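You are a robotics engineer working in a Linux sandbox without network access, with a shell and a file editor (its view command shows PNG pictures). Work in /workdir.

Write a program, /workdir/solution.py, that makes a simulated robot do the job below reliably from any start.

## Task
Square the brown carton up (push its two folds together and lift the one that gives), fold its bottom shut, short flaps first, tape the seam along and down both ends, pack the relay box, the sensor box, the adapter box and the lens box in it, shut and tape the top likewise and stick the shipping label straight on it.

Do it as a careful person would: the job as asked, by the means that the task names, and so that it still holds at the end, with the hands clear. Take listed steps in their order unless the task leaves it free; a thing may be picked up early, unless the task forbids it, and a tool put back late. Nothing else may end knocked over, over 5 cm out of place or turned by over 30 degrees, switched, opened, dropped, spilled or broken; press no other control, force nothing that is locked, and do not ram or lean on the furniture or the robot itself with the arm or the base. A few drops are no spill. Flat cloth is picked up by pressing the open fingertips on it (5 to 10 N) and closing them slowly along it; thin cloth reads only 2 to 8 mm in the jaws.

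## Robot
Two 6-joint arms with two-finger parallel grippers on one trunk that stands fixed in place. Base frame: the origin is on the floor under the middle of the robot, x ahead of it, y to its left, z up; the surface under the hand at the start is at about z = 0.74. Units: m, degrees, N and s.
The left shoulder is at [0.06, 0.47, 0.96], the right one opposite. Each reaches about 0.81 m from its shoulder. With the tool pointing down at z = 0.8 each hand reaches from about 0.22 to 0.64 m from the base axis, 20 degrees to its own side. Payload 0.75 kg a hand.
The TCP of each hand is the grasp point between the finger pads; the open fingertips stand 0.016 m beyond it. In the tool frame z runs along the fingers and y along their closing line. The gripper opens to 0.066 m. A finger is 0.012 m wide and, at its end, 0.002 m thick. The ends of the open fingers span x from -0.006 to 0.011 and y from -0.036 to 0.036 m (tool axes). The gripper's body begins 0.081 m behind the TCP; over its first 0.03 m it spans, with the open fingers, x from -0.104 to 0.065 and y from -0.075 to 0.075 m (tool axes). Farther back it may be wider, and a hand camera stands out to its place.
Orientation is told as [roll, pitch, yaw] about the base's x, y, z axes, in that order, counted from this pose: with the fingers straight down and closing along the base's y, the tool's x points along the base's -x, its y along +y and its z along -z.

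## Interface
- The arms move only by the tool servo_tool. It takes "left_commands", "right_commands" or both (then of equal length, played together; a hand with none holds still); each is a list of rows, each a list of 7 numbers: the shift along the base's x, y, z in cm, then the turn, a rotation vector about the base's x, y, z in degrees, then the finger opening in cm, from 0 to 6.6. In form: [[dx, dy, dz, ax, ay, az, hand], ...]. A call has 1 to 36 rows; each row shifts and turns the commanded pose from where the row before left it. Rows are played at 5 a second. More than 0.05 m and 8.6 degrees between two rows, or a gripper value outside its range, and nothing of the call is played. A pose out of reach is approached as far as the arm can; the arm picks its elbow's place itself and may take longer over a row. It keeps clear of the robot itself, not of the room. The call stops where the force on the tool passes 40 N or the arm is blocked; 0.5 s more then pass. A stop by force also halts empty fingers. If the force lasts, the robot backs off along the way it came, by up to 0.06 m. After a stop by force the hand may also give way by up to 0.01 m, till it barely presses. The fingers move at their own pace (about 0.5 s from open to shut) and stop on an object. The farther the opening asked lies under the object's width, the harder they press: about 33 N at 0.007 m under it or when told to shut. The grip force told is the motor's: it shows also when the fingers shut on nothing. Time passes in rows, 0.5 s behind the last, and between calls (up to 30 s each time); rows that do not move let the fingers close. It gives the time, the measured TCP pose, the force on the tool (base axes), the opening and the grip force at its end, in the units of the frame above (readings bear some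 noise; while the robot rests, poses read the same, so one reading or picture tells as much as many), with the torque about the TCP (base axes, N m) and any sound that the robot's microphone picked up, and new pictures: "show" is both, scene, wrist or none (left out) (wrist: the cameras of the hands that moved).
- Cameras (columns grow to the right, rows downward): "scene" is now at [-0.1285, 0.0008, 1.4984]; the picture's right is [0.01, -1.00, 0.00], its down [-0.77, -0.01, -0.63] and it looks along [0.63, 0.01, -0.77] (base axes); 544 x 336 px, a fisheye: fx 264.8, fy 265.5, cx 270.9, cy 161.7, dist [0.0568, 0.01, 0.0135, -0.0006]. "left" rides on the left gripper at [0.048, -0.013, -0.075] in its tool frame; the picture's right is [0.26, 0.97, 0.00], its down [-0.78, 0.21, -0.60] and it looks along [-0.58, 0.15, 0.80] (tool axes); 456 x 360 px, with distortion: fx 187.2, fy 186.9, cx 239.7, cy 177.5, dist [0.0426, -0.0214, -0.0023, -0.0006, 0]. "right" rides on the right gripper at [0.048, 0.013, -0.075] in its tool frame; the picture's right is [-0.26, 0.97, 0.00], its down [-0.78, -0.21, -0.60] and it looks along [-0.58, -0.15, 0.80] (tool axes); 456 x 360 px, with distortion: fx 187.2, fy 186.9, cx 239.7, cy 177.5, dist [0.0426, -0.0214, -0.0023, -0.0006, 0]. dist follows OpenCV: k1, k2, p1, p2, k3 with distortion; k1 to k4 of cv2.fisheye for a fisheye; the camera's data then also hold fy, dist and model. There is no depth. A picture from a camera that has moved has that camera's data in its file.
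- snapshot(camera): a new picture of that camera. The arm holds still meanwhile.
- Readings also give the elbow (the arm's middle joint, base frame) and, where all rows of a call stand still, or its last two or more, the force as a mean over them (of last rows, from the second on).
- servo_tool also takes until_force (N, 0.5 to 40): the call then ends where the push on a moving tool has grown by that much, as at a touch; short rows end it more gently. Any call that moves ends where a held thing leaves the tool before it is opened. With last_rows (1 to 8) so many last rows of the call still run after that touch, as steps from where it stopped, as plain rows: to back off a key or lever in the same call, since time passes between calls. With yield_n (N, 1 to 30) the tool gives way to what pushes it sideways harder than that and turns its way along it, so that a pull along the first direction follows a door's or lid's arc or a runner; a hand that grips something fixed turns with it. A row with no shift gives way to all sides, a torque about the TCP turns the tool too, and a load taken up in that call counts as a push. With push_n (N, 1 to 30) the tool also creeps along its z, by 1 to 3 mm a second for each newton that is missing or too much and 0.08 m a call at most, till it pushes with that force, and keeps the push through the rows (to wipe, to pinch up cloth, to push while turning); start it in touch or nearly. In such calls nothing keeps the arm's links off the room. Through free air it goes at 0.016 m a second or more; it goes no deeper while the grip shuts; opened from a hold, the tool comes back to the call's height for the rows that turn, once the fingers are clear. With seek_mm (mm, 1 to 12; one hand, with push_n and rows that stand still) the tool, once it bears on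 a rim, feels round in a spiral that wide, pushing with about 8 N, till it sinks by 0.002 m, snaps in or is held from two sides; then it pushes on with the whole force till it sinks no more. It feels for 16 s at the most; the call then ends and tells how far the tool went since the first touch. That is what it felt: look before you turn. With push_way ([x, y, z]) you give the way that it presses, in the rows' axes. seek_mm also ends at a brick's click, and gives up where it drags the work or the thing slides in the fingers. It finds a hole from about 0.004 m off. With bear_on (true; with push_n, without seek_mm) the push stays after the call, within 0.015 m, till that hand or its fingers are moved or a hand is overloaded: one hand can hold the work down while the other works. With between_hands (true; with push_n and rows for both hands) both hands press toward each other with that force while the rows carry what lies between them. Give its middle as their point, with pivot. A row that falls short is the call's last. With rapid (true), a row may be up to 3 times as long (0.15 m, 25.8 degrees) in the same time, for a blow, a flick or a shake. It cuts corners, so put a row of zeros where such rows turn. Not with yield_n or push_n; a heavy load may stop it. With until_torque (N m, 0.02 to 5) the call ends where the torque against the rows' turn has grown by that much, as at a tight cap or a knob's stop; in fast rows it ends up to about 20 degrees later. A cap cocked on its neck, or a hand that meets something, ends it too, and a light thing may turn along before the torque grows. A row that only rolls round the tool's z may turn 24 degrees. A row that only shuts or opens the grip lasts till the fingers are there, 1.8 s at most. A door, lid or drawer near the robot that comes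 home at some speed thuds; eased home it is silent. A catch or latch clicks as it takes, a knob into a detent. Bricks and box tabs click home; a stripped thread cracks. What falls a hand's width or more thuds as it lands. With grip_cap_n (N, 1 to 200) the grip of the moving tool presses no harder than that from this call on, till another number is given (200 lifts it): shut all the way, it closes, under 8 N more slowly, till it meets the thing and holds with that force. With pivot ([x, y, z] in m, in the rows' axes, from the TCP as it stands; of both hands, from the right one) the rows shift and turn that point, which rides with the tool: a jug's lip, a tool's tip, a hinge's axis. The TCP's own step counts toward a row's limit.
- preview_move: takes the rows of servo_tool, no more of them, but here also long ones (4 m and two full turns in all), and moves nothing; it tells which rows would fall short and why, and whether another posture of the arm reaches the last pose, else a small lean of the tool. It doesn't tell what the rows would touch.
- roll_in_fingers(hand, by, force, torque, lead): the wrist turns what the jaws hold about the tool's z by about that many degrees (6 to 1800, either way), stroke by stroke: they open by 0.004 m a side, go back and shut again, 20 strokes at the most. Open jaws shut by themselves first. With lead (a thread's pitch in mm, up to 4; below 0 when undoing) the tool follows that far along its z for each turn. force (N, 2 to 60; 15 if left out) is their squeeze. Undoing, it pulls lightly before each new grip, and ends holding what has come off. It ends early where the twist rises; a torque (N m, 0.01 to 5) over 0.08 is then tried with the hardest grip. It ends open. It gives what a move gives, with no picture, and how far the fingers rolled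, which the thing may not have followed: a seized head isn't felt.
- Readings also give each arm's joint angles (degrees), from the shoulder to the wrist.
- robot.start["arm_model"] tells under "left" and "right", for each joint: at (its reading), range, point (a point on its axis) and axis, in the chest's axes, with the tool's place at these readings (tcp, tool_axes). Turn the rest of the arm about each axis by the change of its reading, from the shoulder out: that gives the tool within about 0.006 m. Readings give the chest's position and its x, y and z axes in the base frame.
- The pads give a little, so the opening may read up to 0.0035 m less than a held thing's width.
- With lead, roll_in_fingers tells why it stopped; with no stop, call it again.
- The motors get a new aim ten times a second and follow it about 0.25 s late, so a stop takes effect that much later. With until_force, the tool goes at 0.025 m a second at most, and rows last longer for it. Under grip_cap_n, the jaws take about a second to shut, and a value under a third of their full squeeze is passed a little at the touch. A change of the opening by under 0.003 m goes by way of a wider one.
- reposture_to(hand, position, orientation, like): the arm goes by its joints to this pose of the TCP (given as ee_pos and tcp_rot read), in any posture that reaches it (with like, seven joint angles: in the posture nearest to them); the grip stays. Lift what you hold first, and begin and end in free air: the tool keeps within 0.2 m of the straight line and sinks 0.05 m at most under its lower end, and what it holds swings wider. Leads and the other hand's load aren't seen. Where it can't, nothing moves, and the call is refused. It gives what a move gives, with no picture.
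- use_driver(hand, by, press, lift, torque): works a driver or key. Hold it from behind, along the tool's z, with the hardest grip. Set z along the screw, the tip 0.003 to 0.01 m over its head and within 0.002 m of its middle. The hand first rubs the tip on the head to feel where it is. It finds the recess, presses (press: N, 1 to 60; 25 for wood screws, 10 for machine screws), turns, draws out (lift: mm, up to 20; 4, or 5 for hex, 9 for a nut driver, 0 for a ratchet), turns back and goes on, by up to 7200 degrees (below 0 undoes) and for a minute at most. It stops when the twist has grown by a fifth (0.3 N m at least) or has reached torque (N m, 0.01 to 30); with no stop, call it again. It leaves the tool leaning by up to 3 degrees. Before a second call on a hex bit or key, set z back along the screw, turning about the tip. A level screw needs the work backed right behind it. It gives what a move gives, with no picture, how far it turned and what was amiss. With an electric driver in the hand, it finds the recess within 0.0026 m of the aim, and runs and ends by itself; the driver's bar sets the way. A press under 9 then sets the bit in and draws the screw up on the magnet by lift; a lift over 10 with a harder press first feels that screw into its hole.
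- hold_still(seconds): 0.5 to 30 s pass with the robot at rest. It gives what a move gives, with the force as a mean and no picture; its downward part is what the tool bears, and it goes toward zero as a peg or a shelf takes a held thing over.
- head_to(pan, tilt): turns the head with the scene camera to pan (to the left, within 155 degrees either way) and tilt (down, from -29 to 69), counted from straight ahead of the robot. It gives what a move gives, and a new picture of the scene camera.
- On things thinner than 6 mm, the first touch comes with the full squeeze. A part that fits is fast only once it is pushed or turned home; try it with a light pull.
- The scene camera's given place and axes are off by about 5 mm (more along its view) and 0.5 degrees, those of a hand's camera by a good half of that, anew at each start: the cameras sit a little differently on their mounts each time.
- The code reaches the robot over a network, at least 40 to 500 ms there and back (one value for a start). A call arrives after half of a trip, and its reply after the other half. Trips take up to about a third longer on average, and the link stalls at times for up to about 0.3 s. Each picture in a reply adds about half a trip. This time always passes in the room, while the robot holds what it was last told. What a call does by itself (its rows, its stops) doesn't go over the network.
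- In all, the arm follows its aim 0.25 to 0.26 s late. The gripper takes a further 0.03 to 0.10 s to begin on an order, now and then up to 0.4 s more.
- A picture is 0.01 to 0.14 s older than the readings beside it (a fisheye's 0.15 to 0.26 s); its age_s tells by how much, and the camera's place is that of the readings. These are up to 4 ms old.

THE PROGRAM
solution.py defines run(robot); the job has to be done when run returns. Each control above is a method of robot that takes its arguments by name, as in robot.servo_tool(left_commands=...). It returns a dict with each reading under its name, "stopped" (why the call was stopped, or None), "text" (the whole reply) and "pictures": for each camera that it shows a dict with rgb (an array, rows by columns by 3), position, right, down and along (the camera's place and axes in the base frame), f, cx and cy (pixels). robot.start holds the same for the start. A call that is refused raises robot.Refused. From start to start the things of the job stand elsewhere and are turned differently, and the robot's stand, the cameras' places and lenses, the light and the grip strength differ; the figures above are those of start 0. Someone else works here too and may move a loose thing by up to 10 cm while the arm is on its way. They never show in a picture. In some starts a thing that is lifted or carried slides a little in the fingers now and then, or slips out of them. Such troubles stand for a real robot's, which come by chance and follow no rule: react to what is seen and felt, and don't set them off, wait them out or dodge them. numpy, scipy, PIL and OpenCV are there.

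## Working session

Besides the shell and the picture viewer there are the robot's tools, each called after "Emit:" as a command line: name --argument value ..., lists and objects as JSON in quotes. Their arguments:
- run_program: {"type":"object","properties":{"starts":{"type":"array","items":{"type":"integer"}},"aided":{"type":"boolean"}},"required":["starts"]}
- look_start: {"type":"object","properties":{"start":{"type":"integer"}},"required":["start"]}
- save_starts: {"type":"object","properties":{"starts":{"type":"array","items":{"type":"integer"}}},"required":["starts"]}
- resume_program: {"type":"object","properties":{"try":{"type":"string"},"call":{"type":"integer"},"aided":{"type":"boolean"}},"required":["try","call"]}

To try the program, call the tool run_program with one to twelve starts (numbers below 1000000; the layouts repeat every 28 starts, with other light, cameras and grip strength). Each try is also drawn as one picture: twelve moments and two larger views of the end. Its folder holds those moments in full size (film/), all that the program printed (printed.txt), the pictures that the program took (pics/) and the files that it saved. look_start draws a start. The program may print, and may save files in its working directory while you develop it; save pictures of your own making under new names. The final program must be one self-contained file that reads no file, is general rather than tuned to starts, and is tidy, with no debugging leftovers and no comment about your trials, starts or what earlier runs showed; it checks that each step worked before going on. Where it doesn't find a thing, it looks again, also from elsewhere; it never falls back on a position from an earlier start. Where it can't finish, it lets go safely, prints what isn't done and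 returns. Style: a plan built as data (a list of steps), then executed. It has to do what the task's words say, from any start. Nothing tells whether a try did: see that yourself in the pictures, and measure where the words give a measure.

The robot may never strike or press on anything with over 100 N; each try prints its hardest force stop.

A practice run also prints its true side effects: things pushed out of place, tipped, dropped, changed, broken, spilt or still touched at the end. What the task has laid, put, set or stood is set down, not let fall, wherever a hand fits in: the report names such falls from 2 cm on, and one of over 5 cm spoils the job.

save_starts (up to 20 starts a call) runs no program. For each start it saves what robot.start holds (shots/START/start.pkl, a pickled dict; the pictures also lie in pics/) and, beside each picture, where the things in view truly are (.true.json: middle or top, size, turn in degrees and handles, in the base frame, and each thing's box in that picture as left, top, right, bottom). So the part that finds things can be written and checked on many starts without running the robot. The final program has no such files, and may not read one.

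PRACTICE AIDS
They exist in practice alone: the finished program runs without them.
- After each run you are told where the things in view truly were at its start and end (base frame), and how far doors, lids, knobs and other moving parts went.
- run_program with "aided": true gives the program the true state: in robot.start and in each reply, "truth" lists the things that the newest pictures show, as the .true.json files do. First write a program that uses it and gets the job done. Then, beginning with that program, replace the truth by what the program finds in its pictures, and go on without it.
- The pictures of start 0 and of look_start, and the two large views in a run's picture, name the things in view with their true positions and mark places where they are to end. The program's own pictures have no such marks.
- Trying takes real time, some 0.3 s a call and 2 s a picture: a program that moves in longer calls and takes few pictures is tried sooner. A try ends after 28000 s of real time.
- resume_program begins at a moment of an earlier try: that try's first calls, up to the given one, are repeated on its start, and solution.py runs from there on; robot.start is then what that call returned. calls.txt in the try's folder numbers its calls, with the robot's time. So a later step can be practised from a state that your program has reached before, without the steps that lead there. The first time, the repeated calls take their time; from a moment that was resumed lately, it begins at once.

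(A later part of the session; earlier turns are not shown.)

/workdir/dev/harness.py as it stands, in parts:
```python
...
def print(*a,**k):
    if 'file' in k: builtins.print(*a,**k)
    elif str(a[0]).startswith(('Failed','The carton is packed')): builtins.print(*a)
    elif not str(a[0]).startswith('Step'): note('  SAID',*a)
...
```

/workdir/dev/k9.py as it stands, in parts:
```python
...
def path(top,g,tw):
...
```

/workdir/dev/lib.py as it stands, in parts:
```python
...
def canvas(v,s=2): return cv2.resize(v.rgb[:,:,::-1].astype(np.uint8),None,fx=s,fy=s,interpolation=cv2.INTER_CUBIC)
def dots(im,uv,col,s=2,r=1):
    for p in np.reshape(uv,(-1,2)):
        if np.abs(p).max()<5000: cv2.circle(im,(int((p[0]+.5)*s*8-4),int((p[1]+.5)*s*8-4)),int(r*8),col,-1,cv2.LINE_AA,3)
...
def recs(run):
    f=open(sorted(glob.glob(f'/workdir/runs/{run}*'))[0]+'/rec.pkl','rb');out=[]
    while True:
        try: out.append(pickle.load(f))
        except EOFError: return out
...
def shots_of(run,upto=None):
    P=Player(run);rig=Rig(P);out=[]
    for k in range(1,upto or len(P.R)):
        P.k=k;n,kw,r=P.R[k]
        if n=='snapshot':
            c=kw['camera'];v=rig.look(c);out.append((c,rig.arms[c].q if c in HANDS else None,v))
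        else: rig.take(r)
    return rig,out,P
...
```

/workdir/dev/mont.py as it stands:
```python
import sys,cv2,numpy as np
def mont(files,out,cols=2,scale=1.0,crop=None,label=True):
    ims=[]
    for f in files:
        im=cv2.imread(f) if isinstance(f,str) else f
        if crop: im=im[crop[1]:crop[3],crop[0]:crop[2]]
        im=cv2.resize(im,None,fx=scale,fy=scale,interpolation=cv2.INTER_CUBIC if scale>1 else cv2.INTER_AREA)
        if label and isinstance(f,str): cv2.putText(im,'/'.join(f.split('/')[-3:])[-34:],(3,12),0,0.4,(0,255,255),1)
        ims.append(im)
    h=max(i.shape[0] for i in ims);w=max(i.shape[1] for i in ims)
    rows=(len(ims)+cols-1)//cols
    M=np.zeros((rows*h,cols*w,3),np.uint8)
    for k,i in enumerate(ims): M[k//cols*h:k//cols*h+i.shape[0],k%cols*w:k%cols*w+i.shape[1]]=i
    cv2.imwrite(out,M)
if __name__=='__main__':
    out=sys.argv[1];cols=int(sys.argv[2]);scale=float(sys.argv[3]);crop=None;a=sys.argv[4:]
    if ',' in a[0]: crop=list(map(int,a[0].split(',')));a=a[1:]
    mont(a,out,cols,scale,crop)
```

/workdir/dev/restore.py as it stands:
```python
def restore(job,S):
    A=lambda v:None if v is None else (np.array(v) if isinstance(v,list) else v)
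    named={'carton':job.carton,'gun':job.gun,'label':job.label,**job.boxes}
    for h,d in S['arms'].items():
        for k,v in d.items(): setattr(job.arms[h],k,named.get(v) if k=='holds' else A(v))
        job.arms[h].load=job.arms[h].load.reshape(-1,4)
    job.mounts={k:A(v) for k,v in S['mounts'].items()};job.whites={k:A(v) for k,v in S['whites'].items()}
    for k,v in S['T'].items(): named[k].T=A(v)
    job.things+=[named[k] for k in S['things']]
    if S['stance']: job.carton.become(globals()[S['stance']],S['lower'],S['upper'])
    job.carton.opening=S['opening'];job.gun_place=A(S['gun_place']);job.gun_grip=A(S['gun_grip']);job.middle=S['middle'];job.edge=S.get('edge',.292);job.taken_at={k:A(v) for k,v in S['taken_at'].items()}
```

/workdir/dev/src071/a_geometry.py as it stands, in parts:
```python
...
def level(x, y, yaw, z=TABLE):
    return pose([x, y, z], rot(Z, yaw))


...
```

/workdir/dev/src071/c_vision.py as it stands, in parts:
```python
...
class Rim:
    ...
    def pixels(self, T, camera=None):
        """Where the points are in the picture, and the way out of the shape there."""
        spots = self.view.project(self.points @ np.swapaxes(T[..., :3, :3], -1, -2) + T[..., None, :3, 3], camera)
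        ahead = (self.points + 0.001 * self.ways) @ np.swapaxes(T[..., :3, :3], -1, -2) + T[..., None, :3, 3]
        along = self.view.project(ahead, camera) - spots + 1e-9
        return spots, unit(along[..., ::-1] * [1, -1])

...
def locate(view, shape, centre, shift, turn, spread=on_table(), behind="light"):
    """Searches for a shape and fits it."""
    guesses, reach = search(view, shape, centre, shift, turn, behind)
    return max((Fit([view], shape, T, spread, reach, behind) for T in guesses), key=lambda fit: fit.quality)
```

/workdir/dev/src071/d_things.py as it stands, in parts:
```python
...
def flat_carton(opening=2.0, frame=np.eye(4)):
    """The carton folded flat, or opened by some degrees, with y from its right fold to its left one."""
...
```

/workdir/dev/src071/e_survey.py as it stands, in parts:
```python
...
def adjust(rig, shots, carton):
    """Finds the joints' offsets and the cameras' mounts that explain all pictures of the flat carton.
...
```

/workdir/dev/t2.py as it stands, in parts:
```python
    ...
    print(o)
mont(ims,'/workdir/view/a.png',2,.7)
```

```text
truly, at the start (base frame, m): brown carton middle [0.41, 0.03, 0.742], turned -90.0 degrees; relay box middle [0.47, 0.22, 0.755], turned 3.0 degrees; brown carton inside top [0.365, 0.03, 0.818], turned -90.0 degrees; sensor box middle [0.335, 0.22, 0.756], turned -2.0 degrees; adapter box middle [0.605, 0.08, 0.757], turned -86.0 degrees; lens box middle [0.595, 0.21, 0.762], turned -5.0 degrees; shipping label middle [0.635, -0.115, 0.815], turned -90.0 degrees; brown carton back bottom flap middle [0.321, -0.12, 0.751], turned to 0.0 degrees (shut 90.0, open 0.0); brown carton back wall middle [0.41, -0.12, 0.751], turned to 178.0 degrees (shut 90.0, open 0.0); brown carton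 left bottom flap middle [0.325, 0.06, 0.748], turned to 0.0 degrees (shut 90.0, open 0.0); brown carton left wall middle [0.41, 0.06, 0.748], turned to 2.0 degrees (shut 90.0, open 0.0); brown carton front bottom flap middle [0.321, 0.03, 0.742], turned to 0.0 degrees (shut 90.0, open 0.0); brown carton back top flap middle [0.499, -0.12, 0.751], turned to 0.0 degrees (shut 90.0, open 0.0); brown carton left top flap middle [0.495, 0.06, 0.748], turned to 0.0 degrees (shut 90.0, open 0.0); brown carton front top flap middle [0.499, 0.03, 0.742], turned to 0.0 degrees (shut 90.0, open 0.0); red tape gun middle [0.459, -0.313, 0.769], turned 5.0 degrees
truly, at the end (base frame, m): brown carton middle [0.392, 0.107, 0.792], turned -74.0 degrees; shipping label middle [0.296, 0.057, 0.845], turned 15.0 degrees; brown carton right top flap middle [0.338, 0.023, 0.839], turned to 90.0 degrees (shut 90.0, open 0.0); brown carton right wall middle [0.347, -0.014, 0.792], turned to 92.2 degrees (shut 90.0, open 0.0); brown carton back top flap middle [0.28, 0.081, 0.843], turned to 90.3 degrees (shut 90.0, open 0.0); brown carton front top flap middle [0.355, 0.096, 0.843], turned to 90.2 degrees (shut 90.0, open 0.0); brown carton back wall middle [0.243, 0.07, 0.792], turned to 87.8 degrees (shut 90.0, open 0.0); brown carton left top flap middle [0.297, 0.154, 0.839], turned to 90.0 degrees (shut 90.0, open 0.0); brown carton left wall middle [0.288, 0.191, 0.792], turned to 92.2 degrees (shut 90.0, open 0.0); red tape gun middle [0.458, -0.317, 0.769], turned 6.0 degrees; label feeder middle [0.661, -0.115, 0.777], turned -90.0 degrees
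truly, parts that move: brown carton back bottom flap turns from 90 (shut) to 0 (open) degrees: 0 at the start, 0 to 90.3 on the way, 90 at the end; brown carton back wall turns from 90 (shut) to 0 (open) degrees: 178 at the start, 45 to 178 on the way, 87.8 at the end; brown carton left bottom flap turns from 90 (shut) to 0 (open) degrees: 0 at the start, 0 to 136 on the way, 89.7 at the end; brown carton left wall turns from 90 (shut) to 0 (open) degrees: 2 at the start, 2 to 135 on the way, 92.2 at the end; brown carton front bottom flap turns from 90 (shut) to 0 (open) degrees: 0 at the start, 0 to 90.3 on the way, 90 at the end; brown carton back top flap turns from 90 (shut) to 0 (open) degrees: 0 at the start, -59.7 to 90.3 on the way, 90.3 at the end; brown carton left top flap turns from 90 (shut) to 0 (open) degrees: 0 at the start, 0 to 117.3 on the way, 90 at the end; brown carton front top flap turns from 90 (shut) to 0 (open) degrees: 0 at the start, -62.6 to 90.3 on the way, 90.2 at the end
The carton is packed, taped and labelled.

start 110: the program ran to its end; ended at 977 s after 450 calls; force stops 0; side effects: none; picture: runs/072_start110/film.png
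truly, at the start (base frame, m): brown carton middle [0.41, 0.03, 0.742], turned -90.0 degrees; relay box middle [0.47, 0.22, 0.755], turned 3.0 degrees; brown carton inside top [0.365, 0.03, 0.818], turned -90.0 degrees; sensor box middle [0.335, 0.22, 0.756], turned -2.0 degrees; adapter box middle [0.605, 0.08, 0.757], turned -86.0 degrees; lens box middle [0.595, 0.21, 0.762], turned -5.0 degrees; shipping label middle [0.635, -0.115, 0.815], turned -90.0 degrees; brown carton back bottom flap middle [0.321, -0.12, 0.751], turned to 0.0 degrees (shut 90.0, open 0.0); brown carton back wall middle [0.41, -0.12, 0.751], turned to 178.0 degrees (shut 90.0, open 0.0); brown carton front bottom flap middle [0.321, 0.03, 0.742], turned to 0.0 degrees (shut 90.0, open 0.0); brown carton left bottom flap middle [0.325, 0.06, 0.748], turned to 0.0 degrees (shut 90.0, open 0.0); brown carton left wall middle [0.41, 0.06, 0.748], turned to 2.0 degrees (shut 90.0, open 0.0); brown carton back top flap middle [0.499, -0.12, 0.751], turned to 0.0 degrees (shut 90.0, open 0.0); brown carton front top flap middle [0.499, 0.03, 0.742], turned to 0.0 degrees (shut 90.0, open 0.0); brown carton left top flap middle [0.495, 0.06, 0.748], turned to 0.0 degrees (shut 90.0, open 0.0); red tape gun middle [0.459, -0.313, 0.769], turned 5.0 degrees
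truly, at the end (base frame, m): brown carton middle [0.403, 0.108, 0.792], turned -72.0 degrees; shipping label middle [0.313, 0.057, 0.845], turned 16.0 degrees; brown carton right top flap middle [0.352, 0.022, 0.839], turned to 90.0 degrees (shut 90.0, open 0.0); brown carton right wall middle [0.363, -0.015, 0.792], turned to 92.0 degrees (shut 90.0, open 0.0); brown carton back top flap middle [0.292, 0.077, 0.843], turned to 90.3 degrees (shut 90.0, open 0.0); brown carton front top flap middle [0.367, 0.096, 0.843], turned to 90.3 degrees (shut 90.0, open 0.0); brown carton back wall middle [0.256, 0.065, 0.792], turned to 88.0 degrees (shut 90.0, open 0.0); brown carton left top flap middle [0.306, 0.151, 0.839], turned to 90.0 degrees (shut 90.0, open 0.0); brown carton left wall middle [0.296, 0.188, 0.792], turned to 92.0 degrees (shut 90.0, open 0.0); red tape gun middle [0.456, -0.316, 0.769], turned 5.0 degrees; label feeder middle [0.661, -0.115, 0.777], turned -90.0 degrees
truly, parts that move: brown carton back bottom flap turns from 90 (shut) to 0 (open) degrees: 0 at the start, -0.2 to 90.3 on the way, 90 at the end; brown carton back wall turns from 90 (shut) to 0 (open) degrees: 178 at the start, 45 to 178 on the way, 88 at the end; brown carton front bottom flap turns from 90 (shut) to 0 (open) degrees: 0 at the start, 0 to 90.3 on the way, 90 at the end; brown carton left bottom flap turns from 90 (shut) to 0 (open) degrees: 0 at the start, 0 to 138.2 on the way, 89.7 at the end; brown carton left wall turns from 90 (shut) to 0 (open) degrees: 2 at the start, 2 to 135 on the way, 92 at the end; brown carton back top flap turns from 90 (shut) to 0 (open) degrees: 0 at the start, -59.9 to 90.3 on the way, 90.3 at the end; brown carton front top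 flap turns from 90 (shut) to 0 (open) degrees: 0 at the start, -63.4 to 90.3 on the way, 90.3 at the end; brown carton left top flap turns from 90 (shut) to 0 (open) degrees: 0 at the start, 0 to 119.3 on the way, 90 at the end
The carton is packed, taped and labelled.

start 111: the program ran to its end; ended at 999 s after 431 calls; force stops 0; side effects: none; picture: runs/072_start111/film.png
truly, at the start (base frame, m): brown carton middle [0.41, 0.03, 0.742], turned -90.0 degrees; relay box middle [0.47, 0.22, 0.755], turned 3.0 degrees; brown carton inside top [0.365, 0.03, 0.818], turned -90.0 degrees; sensor box middle [0.335, 0.22, 0.756], turned -2.0 degrees; adapter box middle [0.605, 0.08, 0.757], turned -86.0 degrees; lens box middle [0.595, 0.21, 0.762], turned -5.0 degrees; shipping label middle [0.635, -0.115, 0.815], turned -90.0 degrees; brown carton back bottom flap middle [0.321, -0.12, 0.751], turned to 0.0 degrees (shut 90.0, open 0.0); brown carton back wall middle [0.41, -0.12, 0.751], turned to 178.0 degrees (shut 90.0, open 0.0); brown carton front bottom flap middle [0.321, 0.03, 0.742], turned to 0.0 degrees (shut 90.0, open 0.0); brown carton left bottom flap middle [0.325, 0.06, 0.748], turned to 0.0 degrees (shut 90.0, open 0.0); brown carton back top flap middle [0.499, -0.12, 0.751], turned to 0.0 degrees (shut 90.0, open 0.0); brown carton left wall middle [0.41, 0.06, 0.748], turned to 2.0 degrees (shut 90.0, open 0.0); brown carton front top flap middle [0.499, 0.03, 0.742], turned to 0.0 degrees (shut 90.0, open 0.0); brown carton left top flap middle [0.495, 0.06, 0.748], turned to 0.0 degrees (shut 90.0, open 0.0); red tape gun middle [0.459, -0.313, 0.769], turned 5.0 degrees
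truly, at the end (base frame, m): brown carton middle [0.404, 0.109, 0.792], turned -73.0 degrees; shipping label middle [0.317, 0.06, 0.845], turned 15.0 degrees; brown carton right top flap middle [0.351, 0.023, 0.839], turned to 90.0 degrees (shut 90.0, open 0.0); brown carton right wall middle [0.361, -0.014, 0.792], turned to 92.0 degrees (shut 90.0, open 0.0); brown carton back top flap middle [0.292, 0.08, 0.843], turned to 90.3 degrees (shut 90.0, open 0.0); brown carton front top flap middle [0.368, 0.097, 0.843], turned to 90.3 degrees (shut 90.0, open 0.0); brown carton back wall middle [0.256, 0.069, 0.792], turned to 88.0 degrees (shut 90.0, open 0.0); brown carton left top flap middle [0.309, 0.154, 0.839], turned to 90.0 degrees (shut 90.0, open 0.0); brown carton left wall middle [0.299, 0.191, 0.792], turned to 92.0 degrees (shut 90.0, open 0.0); red tape gun middle [0.457, -0.315, 0.769], turned 4.0 degrees; label feeder middle [0.661, -0.115, 0.777], turned -90.0 degrees
truly, parts that move: brown carton back bottom flap turns from 90 (shut) to 0 (open) degrees: 0 at the start, -0.6 to 90.3 on the way, 90 at the end; brown carton back wall turns from 90 (shut) to 0 (open) degrees: 178 at the start, 45 to 178 on the way, 88 at the end; brown carton front bottom flap turns from 90 (shut) to 0 (open) degrees: 0 at the start, 0 to 90.3 on the way, 90 at the end; brown carton left bottom flap turns from 90 (shut) to 0 (open) degrees: 0 at the start, 0 to 133.9 on the way, 89.7 at the end; brown carton back top flap turns from 90 (shut) to 0 (open) degrees: 0 at the start, -57.9 to 90.3 on the way, 90.3 at the end; brown carton left wall turns from 90 (shut) to 0 (open) degrees: 2 at the start, 2 to 135 on the way, 92 at the end; brown carton front top flap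 turns from 90 (shut) to 0 (open) degrees: 0 at the start, -62.2 to 90.3 on the way, 90.3 at the end; brown carton left top flap turns from 90 (shut) to 0 (open) degrees: 0 at the start, 0 to 121 on the way, 90 at the end
The carton is packed, taped and labelled.
```

```bash
cd /workdir; cut -c1-190 runs/072_start103/log.txt | grep -v "trim\|route" | sed -n '1,90p'
```

```text
#0 == calibrate the arms and cameras t=0 02:51:03
#4   see carton (404.7 -46.2 740.0 y-0.1) q0.97 n181  
#37   see carton (404.7 -46.3 740.0 y-0.1) q0.97 n181  
#37 adjust [ 0.57  0.18  0.21  1.72  2.48 -4.31 -0.66 -0.47 -0.32  3.63  2.67 -2.02] [ 0.9  0.4  0.5 -0.   0.   0.1  0.6 -0.1  0.7  0.   0.1  0.   6.4  3.7  0.5 -0.2  0.7 -0.3] [-0.02 -0.03 
#37 == find the things t=90 02:53:02
#38 edge 0.272
#39   see carton (396.6 -65.2 740.0 y0.0) q0.99 n186  
#40   see tape gun (590.5 -373.6 769.0 y4.2) q0.95 n90 
#41   see label (618.8 -135.8 815.0 y0.2) q1.00 n81 
#42   see relay box (457.2 197.7 740.0 y1.7) q0.80 n41 
#43   see sensor box (323.1 199.3 740.0 y-2.5) q0.93 n51 
#44   see adapter box (589.0 57.7 740.0 y-87.8) q0.95 n52 
#45   see lens box (579.8 186.9 740.0 y-4.4) q0.85 n34 
#45 == make room for the carton t=90 02:53:32
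#45 == square the carton up t=90 02:53:32
#48   see carton (396.4 -64.5 740.0 y0.2) q0.93 n155  
#50   see carton (391.2 -64.1 740.0 y-4.1) q0.91 n139  
#53   see carton (392.1 -64.0 740.0 y-3.7) q0.92 n168  
#54   ! ['stopped in row 9 (right hand): the force on the tool passed its limit at 43 N (the readings are from after the stop); the commanded pose is now the me']
#54   SAID The folds could not be pushed together: stopped in row 9 (right hand): the force on the tool passed its limit at 43 N.
#55   ! ['stopped in row 4 (right hand): the force on the tool passed its limit at 40 N (the readings are from after the stop); the commanded pose is now the me']
#55 TROUBLE stopped in row 4 (right hand): the force on the tool passed its limit at 40 N
#55   SAID Trouble: stopped in row 4 (right hand): the force on the tool passed its limit at 40 N.
#60   see carton (394.0 -65.3 740.0 y-3.6) q0.96 n178  
#61   ! ['stopped in row 7 (right hand): the force on the tool passed its limit at 47 N (the readings are from after the stop); the commanded pose is now the me']
#61   SAID The folds could not be pushed together: stopped in row 7 (right hand): the force on the tool passed its limit at 47 N.
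#63   see carton (395.1 -66.0 740.0 y-3.7) q0.89 n166  
#66   see carton (394.5 -66.6 740.0 y-4.2) q0.91 n148  
#68   see carton (391.2 -63.7 740.0 y-3.5) q0.93 n138  
#71   see carton (391.7 -63.8 740.0 y-3.2) q0.93 n170  
#72   ! ['stopped in row 7 (right hand): the force on the tool passed its limit at 47 N (the readings are from after the stop); the commanded pose is now the me']
#72   SAID The folds could not be pushed together: stopped in row 7 (right hand): the force on the tool passed its limit at 47 N.
#74   see carton (393.4 -66.4 740.0 y-3.6) q0.88 n164  
#77   see carton (393.5 -66.6 740.0 y-3.6) q0.94 n175  
#78   ! ['stopped in row 8 (right hand): the force on the tool passed its limit at 52 N (the readings are from after the stop); the commanded pose is now the me']
#78   SAID The folds could not be pushed together: stopped in row 8 (right hand): the force on the tool passed its limit at 52 N.
#80   see carton (395.1 -69.9 740.0 y-4.0) q0.89 n166  
#83   see carton (395.0 -69.6 740.0 y-3.9) q0.92 n172  
#84   ! ['stopped in row 7 (right hand): the force on the tool passed its limit at 43 N (the readings are from after the stop); the commanded pose is now the me']
#84   SAID The folds could not be pushed together: stopped in row 7 (right hand): the force on the tool passed its limit at 43 N.
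#86   see carton (396.5 -72.2 740.0 y-4.2) q0.89 n165  
#89   see carton (396.5 -72.2 740.0 y-4.1) q0.92 n170  
#90   grips [ -3.4 167.3  10.6]F15 [  -0.2 -169.7   12.3]F11
#91   grips [ -5.6 164.3  10.2]F13 [  -1.3 -154.9   64. ]F8
#92 opening [0.81 0.72 0.65 0.38] None
#95   see carton (402.1 -82.2 740.0 y-3.0) q0.89 n165  
#98   see carton (402.0 -81.9 740.0 y-3.0) q0.87 n137  
#100   see carton (393.9 -64.2 740.0 y-4.8) q0.93 n140  
#103   see carton (393.6 -64.8 740.0 y-5.1) q0.94 n176  
#104   ! ['stopped in row 8 (right hand): the force on the tool passed its limit at 54 N (the readings are from after the stop); the commanded pose is now the me']
#104   SAID The folds could not be pushed together: stopped in row 8 (right hand): the force on the tool passed its limit at 54 N.
#106   see carton (395.1 -65.4 740.0 y-4.7) q0.90 n169  
#109   see carton (394.7 -65.6 740.0 y-4.8) q0.93 n176  
#110   grips [ -1.2 168.8  10.1]F14 [  -0.  -171.4   12. ]F12
#111   grips [ -1.1 168.1  10.4]F17 [   0.9 -167.7   58.4]F16
#112 opening [0.63 0.76 0.54 0.4 ] None
#115   see carton (399.8 -72.9 740.0 y-4.9) q0.86 n160  
#118   see carton (400.2 -72.5 740.0 y-4.6) q0.90 n164  
#119   ! ['stopped in row 8 (right hand): the force on the tool passed its limit at 49 N (the readings are from after the stop); the commanded pose is now the me']
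#119   SAID The folds could not be pushed together: stopped in row 8 (right hand): the force on the tool passed its limit at 49 N.
#121   see carton (401.9 -73.4 740.0 y-4.3) q0.90 n166  
#121 TROUBLE the fold does not give
#121   SAID Trouble: the fold does not give.
#126   see carton (401.2 -74.2 740.0 y-4.5) q0.90 n147  
#128   see carton (394.6 -66.6 740.0 y-6.1) q0.82 n129  
#131   see carton (394.0 -67.0 740.0 y-6.2) q0.93 n176  
#132   ! ['stopped in row 7 (right hand): the force on the tool passed its limit at 49 N (the readings are from after the stop); the commanded pose is now the me']
#132   SAID The folds could not be pushed together: stopped in row 7 (right hand): the force on the tool passed its limit at 49 N.
#134   see carton (395.9 -68.6 740.0 y-6.0) q0.89 n170  
#137   see carton (395.1 -68.9 740.0 y-6.2) q0.92 n176  
#138   ! ['stopped in row 7 (right hand): the force on the tool passed its limit at 53 N (the readings are from after the stop); the commanded pose is now the me']
#138   SAID The folds could not be pushed together: stopped in row 7 (right hand): the force on the tool passed its limit at 53 N.
#140   see carton (397.0 -72.1 740.0 y-6.5) q0.94 n177  
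#143   see carton (397.4 -71.9 740.0 y-6.0) q0.87 n144  
#145   see carton (389.8 -66.2 740.0 y-5.3) q0.85 n133  
#148   see carton (389.4 -66.6 740.0 y-5.8) q0.94 n176  
#149   ! ['stopped in row 8 (right hand): the force on the tool passed its limit at 50 N (the readings are from after the stop); the commanded pose is now the me']
#149   SAID The folds could not be pushed together: stopped in row 8 (right hand): the force on the tool passed its limit at 50 N.
#151   see carton (391.5 -69.8 740.0 y-6.0) q0.93 n175  
#154   see carton (391.3 -69.8 740.0 y-6.0) q0.94 n178  
#155   ! ['stopped in row 7 (right hand): the force on the tool passed its limit at 50 N (the readings are from after the stop); the commanded pose is now the me']
#155   SAID The folds could not be pushed together: stopped in row 7 (right hand): the force on the tool passed its limit at 50 N.
#156   ! ['stopped in row 4 (right hand): the force on the tool passed its limit at 40 N (the readings are from after the stop); the commanded pose is now the me']
#156 TROUBLE stopped in row 4 (right hand): the force on the tool passed its limit at 40 N
#156   SAID Trouble: stopped in row 4 (right hand): the force on the tool passed its limit at 40 N.
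#160 END t=289 02:58:03
```

```bash
cd /workdir; for s in 96 97 102 104 105 106 107 108 109 110 111; do echo "-- $s"; grep -h "TROUBLE\|SAID\|REGRIP\|NOT \|MOVED\|look again\|opening\|SET STR\|leant\|stopped" runs/072_start$s/log.txt | grep -v "SAID Trouble" | cut -c1-130; done
```

```text
-- 96
#65 opening [0.49 0.53 0.64 0.8 ] None
#258 look again for adapter box
-- 97
#56 opening [0.48 0.47 0.5  0.84] None
-- 102
#61 opening [0.44 0.48 0.52 0.84] None
#200   ! ['stopped in row 4 (left hand): the force on the tool passed its limit at 45 N (the readings are from after the stop); th
#249 look again for adapter box
-- 104
#61 opening [0.41 0.53 0.68 0.74] None
-- 105
#61 opening [0.41 0.46 0.62 0.85] None
#217   ! ['stopped in row 1 (left hand): the held thing left the tool; the commanded pose is now the measured one']
#217 TROUBLE stopped in row 1 (left hand): the held thing left the tool
#221 look again for relay box
-- 106
#61 opening [0.5  0.43 0.51 0.82] None
-- 107
#56 opening [0.48 0.42 0.54 0.84] None
#244 look again for adapter box
#313   ! ['stopped in row 9 (right hand): the held thing left the tool; the commanded pose is now the measured one']
#313 TROUBLE stopped in row 9 (right hand): the held thing left the tool
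-- 108
#61 opening [0.46 0.41 0.49 0.88] None
-- 109
#56 opening [0.47 0.47 0.47 0.88] None
-- 110
#56 opening [0.45 0.44 0.53 0.84] None
#224 MOVED sensor box
#228 MOVED sensor box
#251 look again for adapter box
#393 TROUBLE the tape has skipped a piece
-- 111
#56 opening [0.44 0.37 0.42 0.55] None
#224 MOVED sensor box
#228 MOVED sensor box
#251 look again for adapter box
```

```bash
cd /workdir; grep adjust runs/072_start103/log.txt; grep -h adjust runs/072_start{104,105,106}/log.txt; cat > /tmp/a.py <<'EOF'
import sys;sys.path.insert(0,'/workdir/dev')
from lib import *
for run,ks in(('072_start103',(54,55,61,72,78,84,90,91,104,110,119)),('072_start104',(59,60)),('072_start105',(59,60))):
  R=recs(run)
  for k in ks:
    n,kw,r=R[k];print(run,k,n,len(kw.get('right_commands',[])),'R',np.round(r['right_ee_pos'],4),np.round(r['right_tcp_rot']),r['right_wrist_force'],r['right_ft_torque'],'L',np.round(r['left_ee_pos'],4),r['left_wrist_force'])
print(R[59][2]['text'])
print(recs('072_start103')[54][2]['text'])
EOF
python3 /tmp/a.py; ls runs/072_start103/film
```

```text
#37 adjust [ 0.57  0.18  0.21  1.72  2.48 -4.31 -0.66 -0.47 -0.32  3.63  2.67 -2.02] [ 0.9  0.4  0.5 -0.   0.   0.1  0.6 -0.1  0.7  0.   0.1  0.   6.4  3.7  0.5 -0.2  0.7 -0.3] [-0.02 -0.03 -0.08] {'left': np.float64(0.79), 'right': np.float64(0.74), 'scene': np.float64(1.0)} (396.0 -65.3 740.0 y0.2)
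#37 adjust [-1.57 -0.29  0.68  3.78 -0.51 -1.03 -0.61 -0.02 -0.14  2.3  -0.47 -0.05] [-1.5  1.5  0.7  0.   0.3  0.2 -0.9  1.3  1.9 -0.   0.   0.1 -0.2 -0.1  2.4  0.1 -0.1  0. ] [-0.24  0.04  0.08] {'left': np.float64(0.96), 'right': np.float64(0.94), 'scene': np.float64(0.98)} (411.6 -44.9 740.0 y0.3)
#37 adjust [-0.24  0.24 -0.35  0.33  0.01  2.3   0.75  0.19 -0.28 -1.87 -0.53 -1.04] [ 2.1 -3.6  7.5  0.1  0.  -0.  -2.4  0.9  0.5 -0.1  0.   0.   0.9 -1.3  3.6  0.4  0.1  0.2] [-0.09  0.03  0.11] {'left': np.float64(0.99), 'right': np.float64(0.93), 'scene': np.float64(0.98)} (412.5 -44.7 740.0 y0.1)
#37 adjust [ 0.12  0.04 -0.14 -0.04  0.33  0.04  0.37  0.15  0.11 -1.67  0.3  -1.23] [ 0.8  0.7  0.1  0.1  0.  -0.   0.5 -0.6  5.  -0.2  0.2  0.1  5.   0.3  1.6  0.   0.7 -0.2] [-0.14 -0.01  0.06] {'left': np.float64(0.98), 'right': np.float64(0.93), 'scene': np.float64(1.0)} (408.5 -46.0 740.0 y-0.0)
072_start103 54 servo_tool 12 R [ 0.3798 -0.2712  0.7597] [ -2. -28.  88.] [0.9, 0.4, -0.9] [0.09, 0.13, 0.1] L [0.4204 0.1288 0.7672] [8.1, -6.9, 2.8]
072_start103 55 servo_tool 5 R [ 0.3798 -0.2708  0.7596] [ -2. -28.  88.] [-0.1, -2.5, 5.1] [-0.29, 0.07, 0.06] L [0.4199 0.1303 0.7676] [-1.3, 2.7, 1.7]
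072_start103 61 servo_tool 11 R [ 0.3805 -0.2716  0.7593] [ -2. -28.  88.] [-2.1, -4.9, 7.7] [-0.24, 0.16, -0.05] L [0.422  0.1275 0.767 ] [7.7, -7.7, 2.2]
072_start103 72 servo_tool 11 R [ 0.3795 -0.2706  0.7595] [ -1. -27.  88.] [-2.1, -4.1, 7.3] [-0.22, 0.2, -0.06] L [0.4164 0.1323 0.7667] [7.9, -5.9, 3.7]
072_start103 78 servo_tool 12 R [ 0.3795 -0.2742  0.7595] [ -1. -30.  88.] [-1.8, -3.1, 7.1] [-0.28, 0.18, -0.08] L [0.4194 0.1288 0.7667] [12.0, -11.0, 0.2]
072_start103 84 servo_tool 11 R [ 0.3814 -0.2745  0.7592] [ -1. -25.  87.] [-1.6, -3.1, 7.9] [-0.26, 0.19, -0.03] L [0.422  0.1251 0.7666] [7.3, -6.6, 2.3]
072_start103 90 servo_tool 11 R [ 0.3873 -0.2544  0.7611] [ -3. -14.  88.] [-4.1, -9.2, 4.1] [-0.16, 0.18, 0.1] L [0.4203 0.1052 0.7679] [-4.2, 10.4, 9.9]
072_start103 91 servo_tool 11 R [ 0.3885 -0.2395  0.8124] [ -4. -14.  88.] [-0.8, -0.3, -7.9] [0.03, -0.26, -0.02] L [0.418  0.1023 0.7675] [-7.4, 7.6, 7.8]
072_start103 104 servo_tool 12 R [ 0.3735 -0.2724  0.7595] [ -2. -31.  87.] [-2.0, -4.7, 7.9] [-0.26, 0.21, -0.07] L [0.4271 0.1288 0.7672] [11.1, -10.1, 1.5]
072_start103 110 servo_tool 11 R [ 0.3826 -0.2508  0.7598] [ -3. -16.  87.] [-6.5, -8.5, 5.8] [-0.14, 0.24, 0.07] L [0.4229 0.113  0.7674] [-3.8, 10.1, 9.5]
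072_start103 119 servo_tool 12 R [ 0.3827 -0.2777  0.7593] [ -1. -28.  87.] [-1.0, -2.9, 8.0] [-0.25, 0.2, -0.05] L [0.4299 0.1226 0.7671] [10.4, -9.4, 2.6]
072_start104 59 servo_tool 12 R [ 0.3822 -0.2429  0.7581] [ -0. -30.  94.] [-8.5, -15.3, 5.5] [-0.11, 0.04, -0.14] L [0.3806 0.1257 0.758 ] [-9.2, 21.7, 7.4]
072_start104 60 servo_tool 11 R [ 0.3842 -0.2316  0.8123] [ -0. -23.  93.] [-1.0, -11.1, -7.1] [-0.07, -0.31, -0.25] L [0.3812 0.1257 0.7579] [-4.6, 14.9, 5.1]
072_start105 59 servo_tool 11 R [ 0.3882 -0.2486  0.7612] [  1. -32.  86.] [-8.4, -17.9, 8.6] [-0.05, 0.26, 0.21] L [0.384  0.1293 0.7595] [-8.6, 20.4, 5.9]
072_start105 60 servo_tool 11 R [ 0.3885 -0.2354  0.8157] [  1. -25.  86.] [-2.3, -12.5, -6.3] [-0.09, -0.11, -0.17] L [0.385  0.1301 0.7592] [-7.9, 17.4, 7.6]
clock: 118.5
left_ee_pos: [0.384, 0.1293, 0.7595]
left_tcp_rot: [1.1, -11.5, -94.0]
left_wrist_force: [-8.6, 20.4, 5.9]
left_ft_torque: [0.15, -0.09, -0.01]
left_finger_gap: 0.0281
left_gripper_force: 0.2
left_joint angles: [43.0, 36.7, 0.0, 97.7, 13.3, 38.3, -60.9]
left_elbow: [0.226, 0.3151, 1.1651]
right_ee_pos: [0.3882, -0.2486, 0.7612]
right_tcp_rot: [1.2, -31.9, 85.7]
right_wrist_force: [-8.4, -17.9, 8.6]
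right_ft_torque: [-0.05, 0.26, 0.21]
right_finger_gap: 0.0281
right_gripper_force: 0.0
right_joint angles: [19.7, 29.2, 0.0, 121.7, 63.8, 33.1, -122.5]
right_elbow: [0.2469, -0.4031, 1.1931]
left joints allow a turn about the tool's z of: [110.0, -230.0]
right joints allow a turn about the tool's z of: [290.0, -50.0]
chest position: [0.0, 0.0001, 0.9601]
chest axes: [[1.0, 0.0, 0.0001], [0.0, 1.0, 0.0], [-0.0001, 0.0, 1.0]]
head pan, tilt: [0.1, 49.9]
clock: 119.8
left_ee_pos: [0.4204, 0.1288, 0.7672]
left_tcp_rot: [2.8, -12.6, -90.4]
left_wrist_force: [8.1, -6.9, 2.8]
left_ft_torque: [0.09, 0.02, 0.03]
left_finger_gap: 0.0281
left_gripper_force: 0.6
left_joint angles: [40.3, 38.5, 0.0, 92.3, 12.3, 39.6, -58.7]
left_elbow: [0.2379, 0.3191, 1.1579]
right_ee_pos: [0.3798, -0.2712, 0.7597]
right_tcp_rot: [-1.9, -28.0, 88.4]
right_wrist_force: [0.9, 0.4, -0.9]
right_ft_torque: [0.09, 0.13, 0.1]
right_finger_gap: 0.0331
right_gripper_force: 0.1
right_joint angles: [18.8, 26.6, 0.0, 125.5, 60.5, 29.4, -123.4]
right_elbow: [0.2379, -0.4101, 1.2009]
left joints allow a turn about the tool's z of: [110.0, -230.0]
right joints allow a turn about the tool's z of: [300.0, -50.0]
chest position: [-0.0001, 0.0001, 0.96]
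chest axes: [[1.0, 0.0001, 0.0002], [-0.0001, 1.0, 0.0], [-0.0002, 0.0, 1.0]]
head pan, tilt: [0.0, 50.1]
stops so far: 1, the hardest at 43 N
stopped in row 9 (right hand): the force on the tool passed its limit at 43 N (the readings are from after the stop); the commanded pose is now the measured one
00_0s.png
01_35s.png
02_80s.png
03_98s.png
04_117s.png
05_153s.png
06_183s.png
07_217s.png
08_234s.png
09_251s.png
10_265s.png
11_289s.png
```

```bash
cd /workdir; sed -n '/^def on_table/,$p' src/c_vision.py; grep -h adjust runs/0{50,51,54,64,72}_start*/log.txt | grep -o "{.*" | sed 's/np.float64//g' | awk '{print $2,$4,$6,$7,$8}' | sort | head -12
```

```text
def on_table(shift=0.02, turn=10.0, skew=0.0, lean=0.0):
    """The freedom of a thing that rests on the table, as a spread for fit."""
    return [shift, shift, 0, 0, 0, turn, skew, lean]


class Fit:
    """The pose T near a guess at which a shape's outline lies on the edges in the pictures.

    Its quality is the part of the outline, as far as nothing dark hides it, that does so.
    """

    def __init__(self, views, shape, guess, spread, reach=4, behind="light", pivot=np.zeros(3)):
        def moved(x):
            return guess @ pose(pivot) @ nudge(x) @ pose(-pivot)

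        x, spread = np.zeros(9), [*spread, 0.3]
        for reach in [reach * 0.6 ** k for k in range(8) if reach * 0.6 ** k > 3] + [3, 2.5, 2]:
            self.rims = [Rim(shape, moved(x), view, 2.0, behind) for view in views]
            self.edges = [rim.edges(moved(x), reach) for rim in self.rims]
            x = improve(lambda v: self.misses(moved(v)) - v[8], x, spread, max(0.5, reach / 3))
        self.T, self.lean = moved(x[:6]), x[7]
        self.count = int(np.sum(np.abs(self.misses(moved(x)) - x[8]) < 0.9))
        shown = sum(np.sum(found | rim.shown(moved(x))) for rim, (found, _, _) in zip(self.rims, self.edges))
        self.quality = self.count / max(shown, 0.4 * sum(len(rim.points) for rim in self.rims), 1)
        self.x, self.full = x, moved(x)  #D

    def misses(self, T):
        return np.concatenate([rim.misses(edges, T) for rim, edges in zip(self.rims, self.edges)])


def search(view, shape, centre, shift, turn, behind="light"):
    """The few poses on a grid about a level pose at which a shape suits the picture best."""
    pixel = np.linalg.norm(centre[:3, 3] - view.T[:3, 3]) / view.focal[0]
    size = max(np.linalg.norm(body.corners[:, :2], axis=1).max() for body in shape)
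    step = max(2 * pixel, min(shift / 12, size / 6))
    steps = np.arange(-round(shift / step), round(shift / step) + 1) * step
    shifts = np.stack(np.meshgrid(steps, steps, 0.0), -1).reshape(-1, 3)
    count, found = round(np.radians(turn) * size / step), []
    for angle in np.arange(-count, count + 1) * np.degrees(step / size):
        T = centre @ pose(R=rot(Z, angle))
        poses = np.repeat(T[None], len(shifts), 0)
        poses[:, :3, 3] += shifts
        scores = Rim(shape, T, view, size / pixel / 6, behind).score(poses, 0.7 * step / pixel)
        found += [(scores[k], poses[k]) for k in np.argsort(-scores)[:2]]
    return [T for _, T in sorted(found, key=lambda entry: -entry[0])[:4]], 1.5 * step / pixel + 1


def locate(view, shape, centre, shift, turn, spread=on_table(), behind="light"):
    """Searches for a shape and fits it."""
    guesses, reach = search(view, shape, centre, shift, turn, behind)
    return max((Fit([view], shape, T, spread, reach, behind) for T in guesses), key=lambda fit: fit.quality)


(0.79), (0.74), (1.0)} (396.0 -65.3
(0.91), (0.96), (0.94)} (374.4 -30.1
(0.92), (0.95), (1.0)} (374.1 -29.4
(0.94), (0.94), (0.98)} (435.2 -57.8
(0.96), (0.94), (0.98)} (411.6 -44.9
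(0.96), (0.95), (0.98)} (388.3 -50.6
(0.96), (0.95), (0.99)} (400.2 -44.6
(0.96), (0.95), (1.0)} (413.3 -41.4
(0.96), (0.98), (0.96)} (367.2 -85.4
(0.96), (0.99), (0.94)} (405.2 -66.0
(0.97), (0.91), (1.0)} (393.9 -84.9
(0.97), (0.94), (0.96)} (427.4 -158.1
```

```bash
cd /workdir; cat > /tmp/a.py <<'EOF'
import sys;sys.path.insert(0,'/workdir/dev')
from lib import *
rig,S,P=shots_of('072_start103',38)
print([s[0] for s in S])
C=locate(S[0][2],flat_carton(),level(.4,-.05,0),.16,45).T
adjust(rig,S[1:-1],C)
shots,rims,edges,ms,cams,T,x=adjust.last
ims=[]
for (c,q,v),rim,e,m,cam in zip(shots,rims,edges,ms,cams):
    im=canvas(v,1);uv=rim.pixels(T,cam)[0];ok=np.zeros(len(uv),bool);ok[e[0]]=np.abs(m)<1.2
    dots(im,rim.pixels(C)[0],(255,255,0),1,.8)
    dots(im,uv[ok],(0,255,0),1,1.2);dots(im,uv[~ok],(255,0,255),1,1.2);cv2.putText(im,'%s %.2f %d/%d'%(c,np.mean(np.abs(m)<1.2),len(m),len(uv)),(5,20),0,.6,(0,255,255),2);ims.append(cv2.resize(im,(456,360)))
ims+=[ims[0]*0]*(16-len(ims))
cv2.imwrite('view/a.png',np.vstack([np.hstack(ims[i:i+4]) for i in range(0,16,4)]))
EOF
python3 /tmp/a.py
```

```text
['scene', 'scene', 'left', 'left', 'left', 'left', 'left', 'left', 'left', 'right', 'right', 'right', 'right', 'right', 'right', 'right', 'scene']
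adjust [ 0.18  0.28  0.28  1.52  2.28 -4.42 -0.54 -0.38 -0.24  3.27  2.4  -1.33] [ 0.5 -0.5  0.3  0.   0.   0.   0.3  1.3  0.5 -0.   0.1  0.   5.   3.2  1.  -0.1  0.6 -0.1] [ 0.   -0.04 -0.06] {'left': np.float64(0.82), 'right': np.float64(0.72), 'scene': np.float64(1.0)} (398.0 -61.1 740.0 y-0.1)
numpy/_core/fromnumeric.py:3860: RuntimeWarning: Mean of empty slice.
  return _methods._mean(a, axis=axis, dtype=dtype,
numpy/_core/_methods.py:144: RuntimeWarning: invalid value encountered in scalar divide
  ret = ret.dtype.type(ret / rcount)
```

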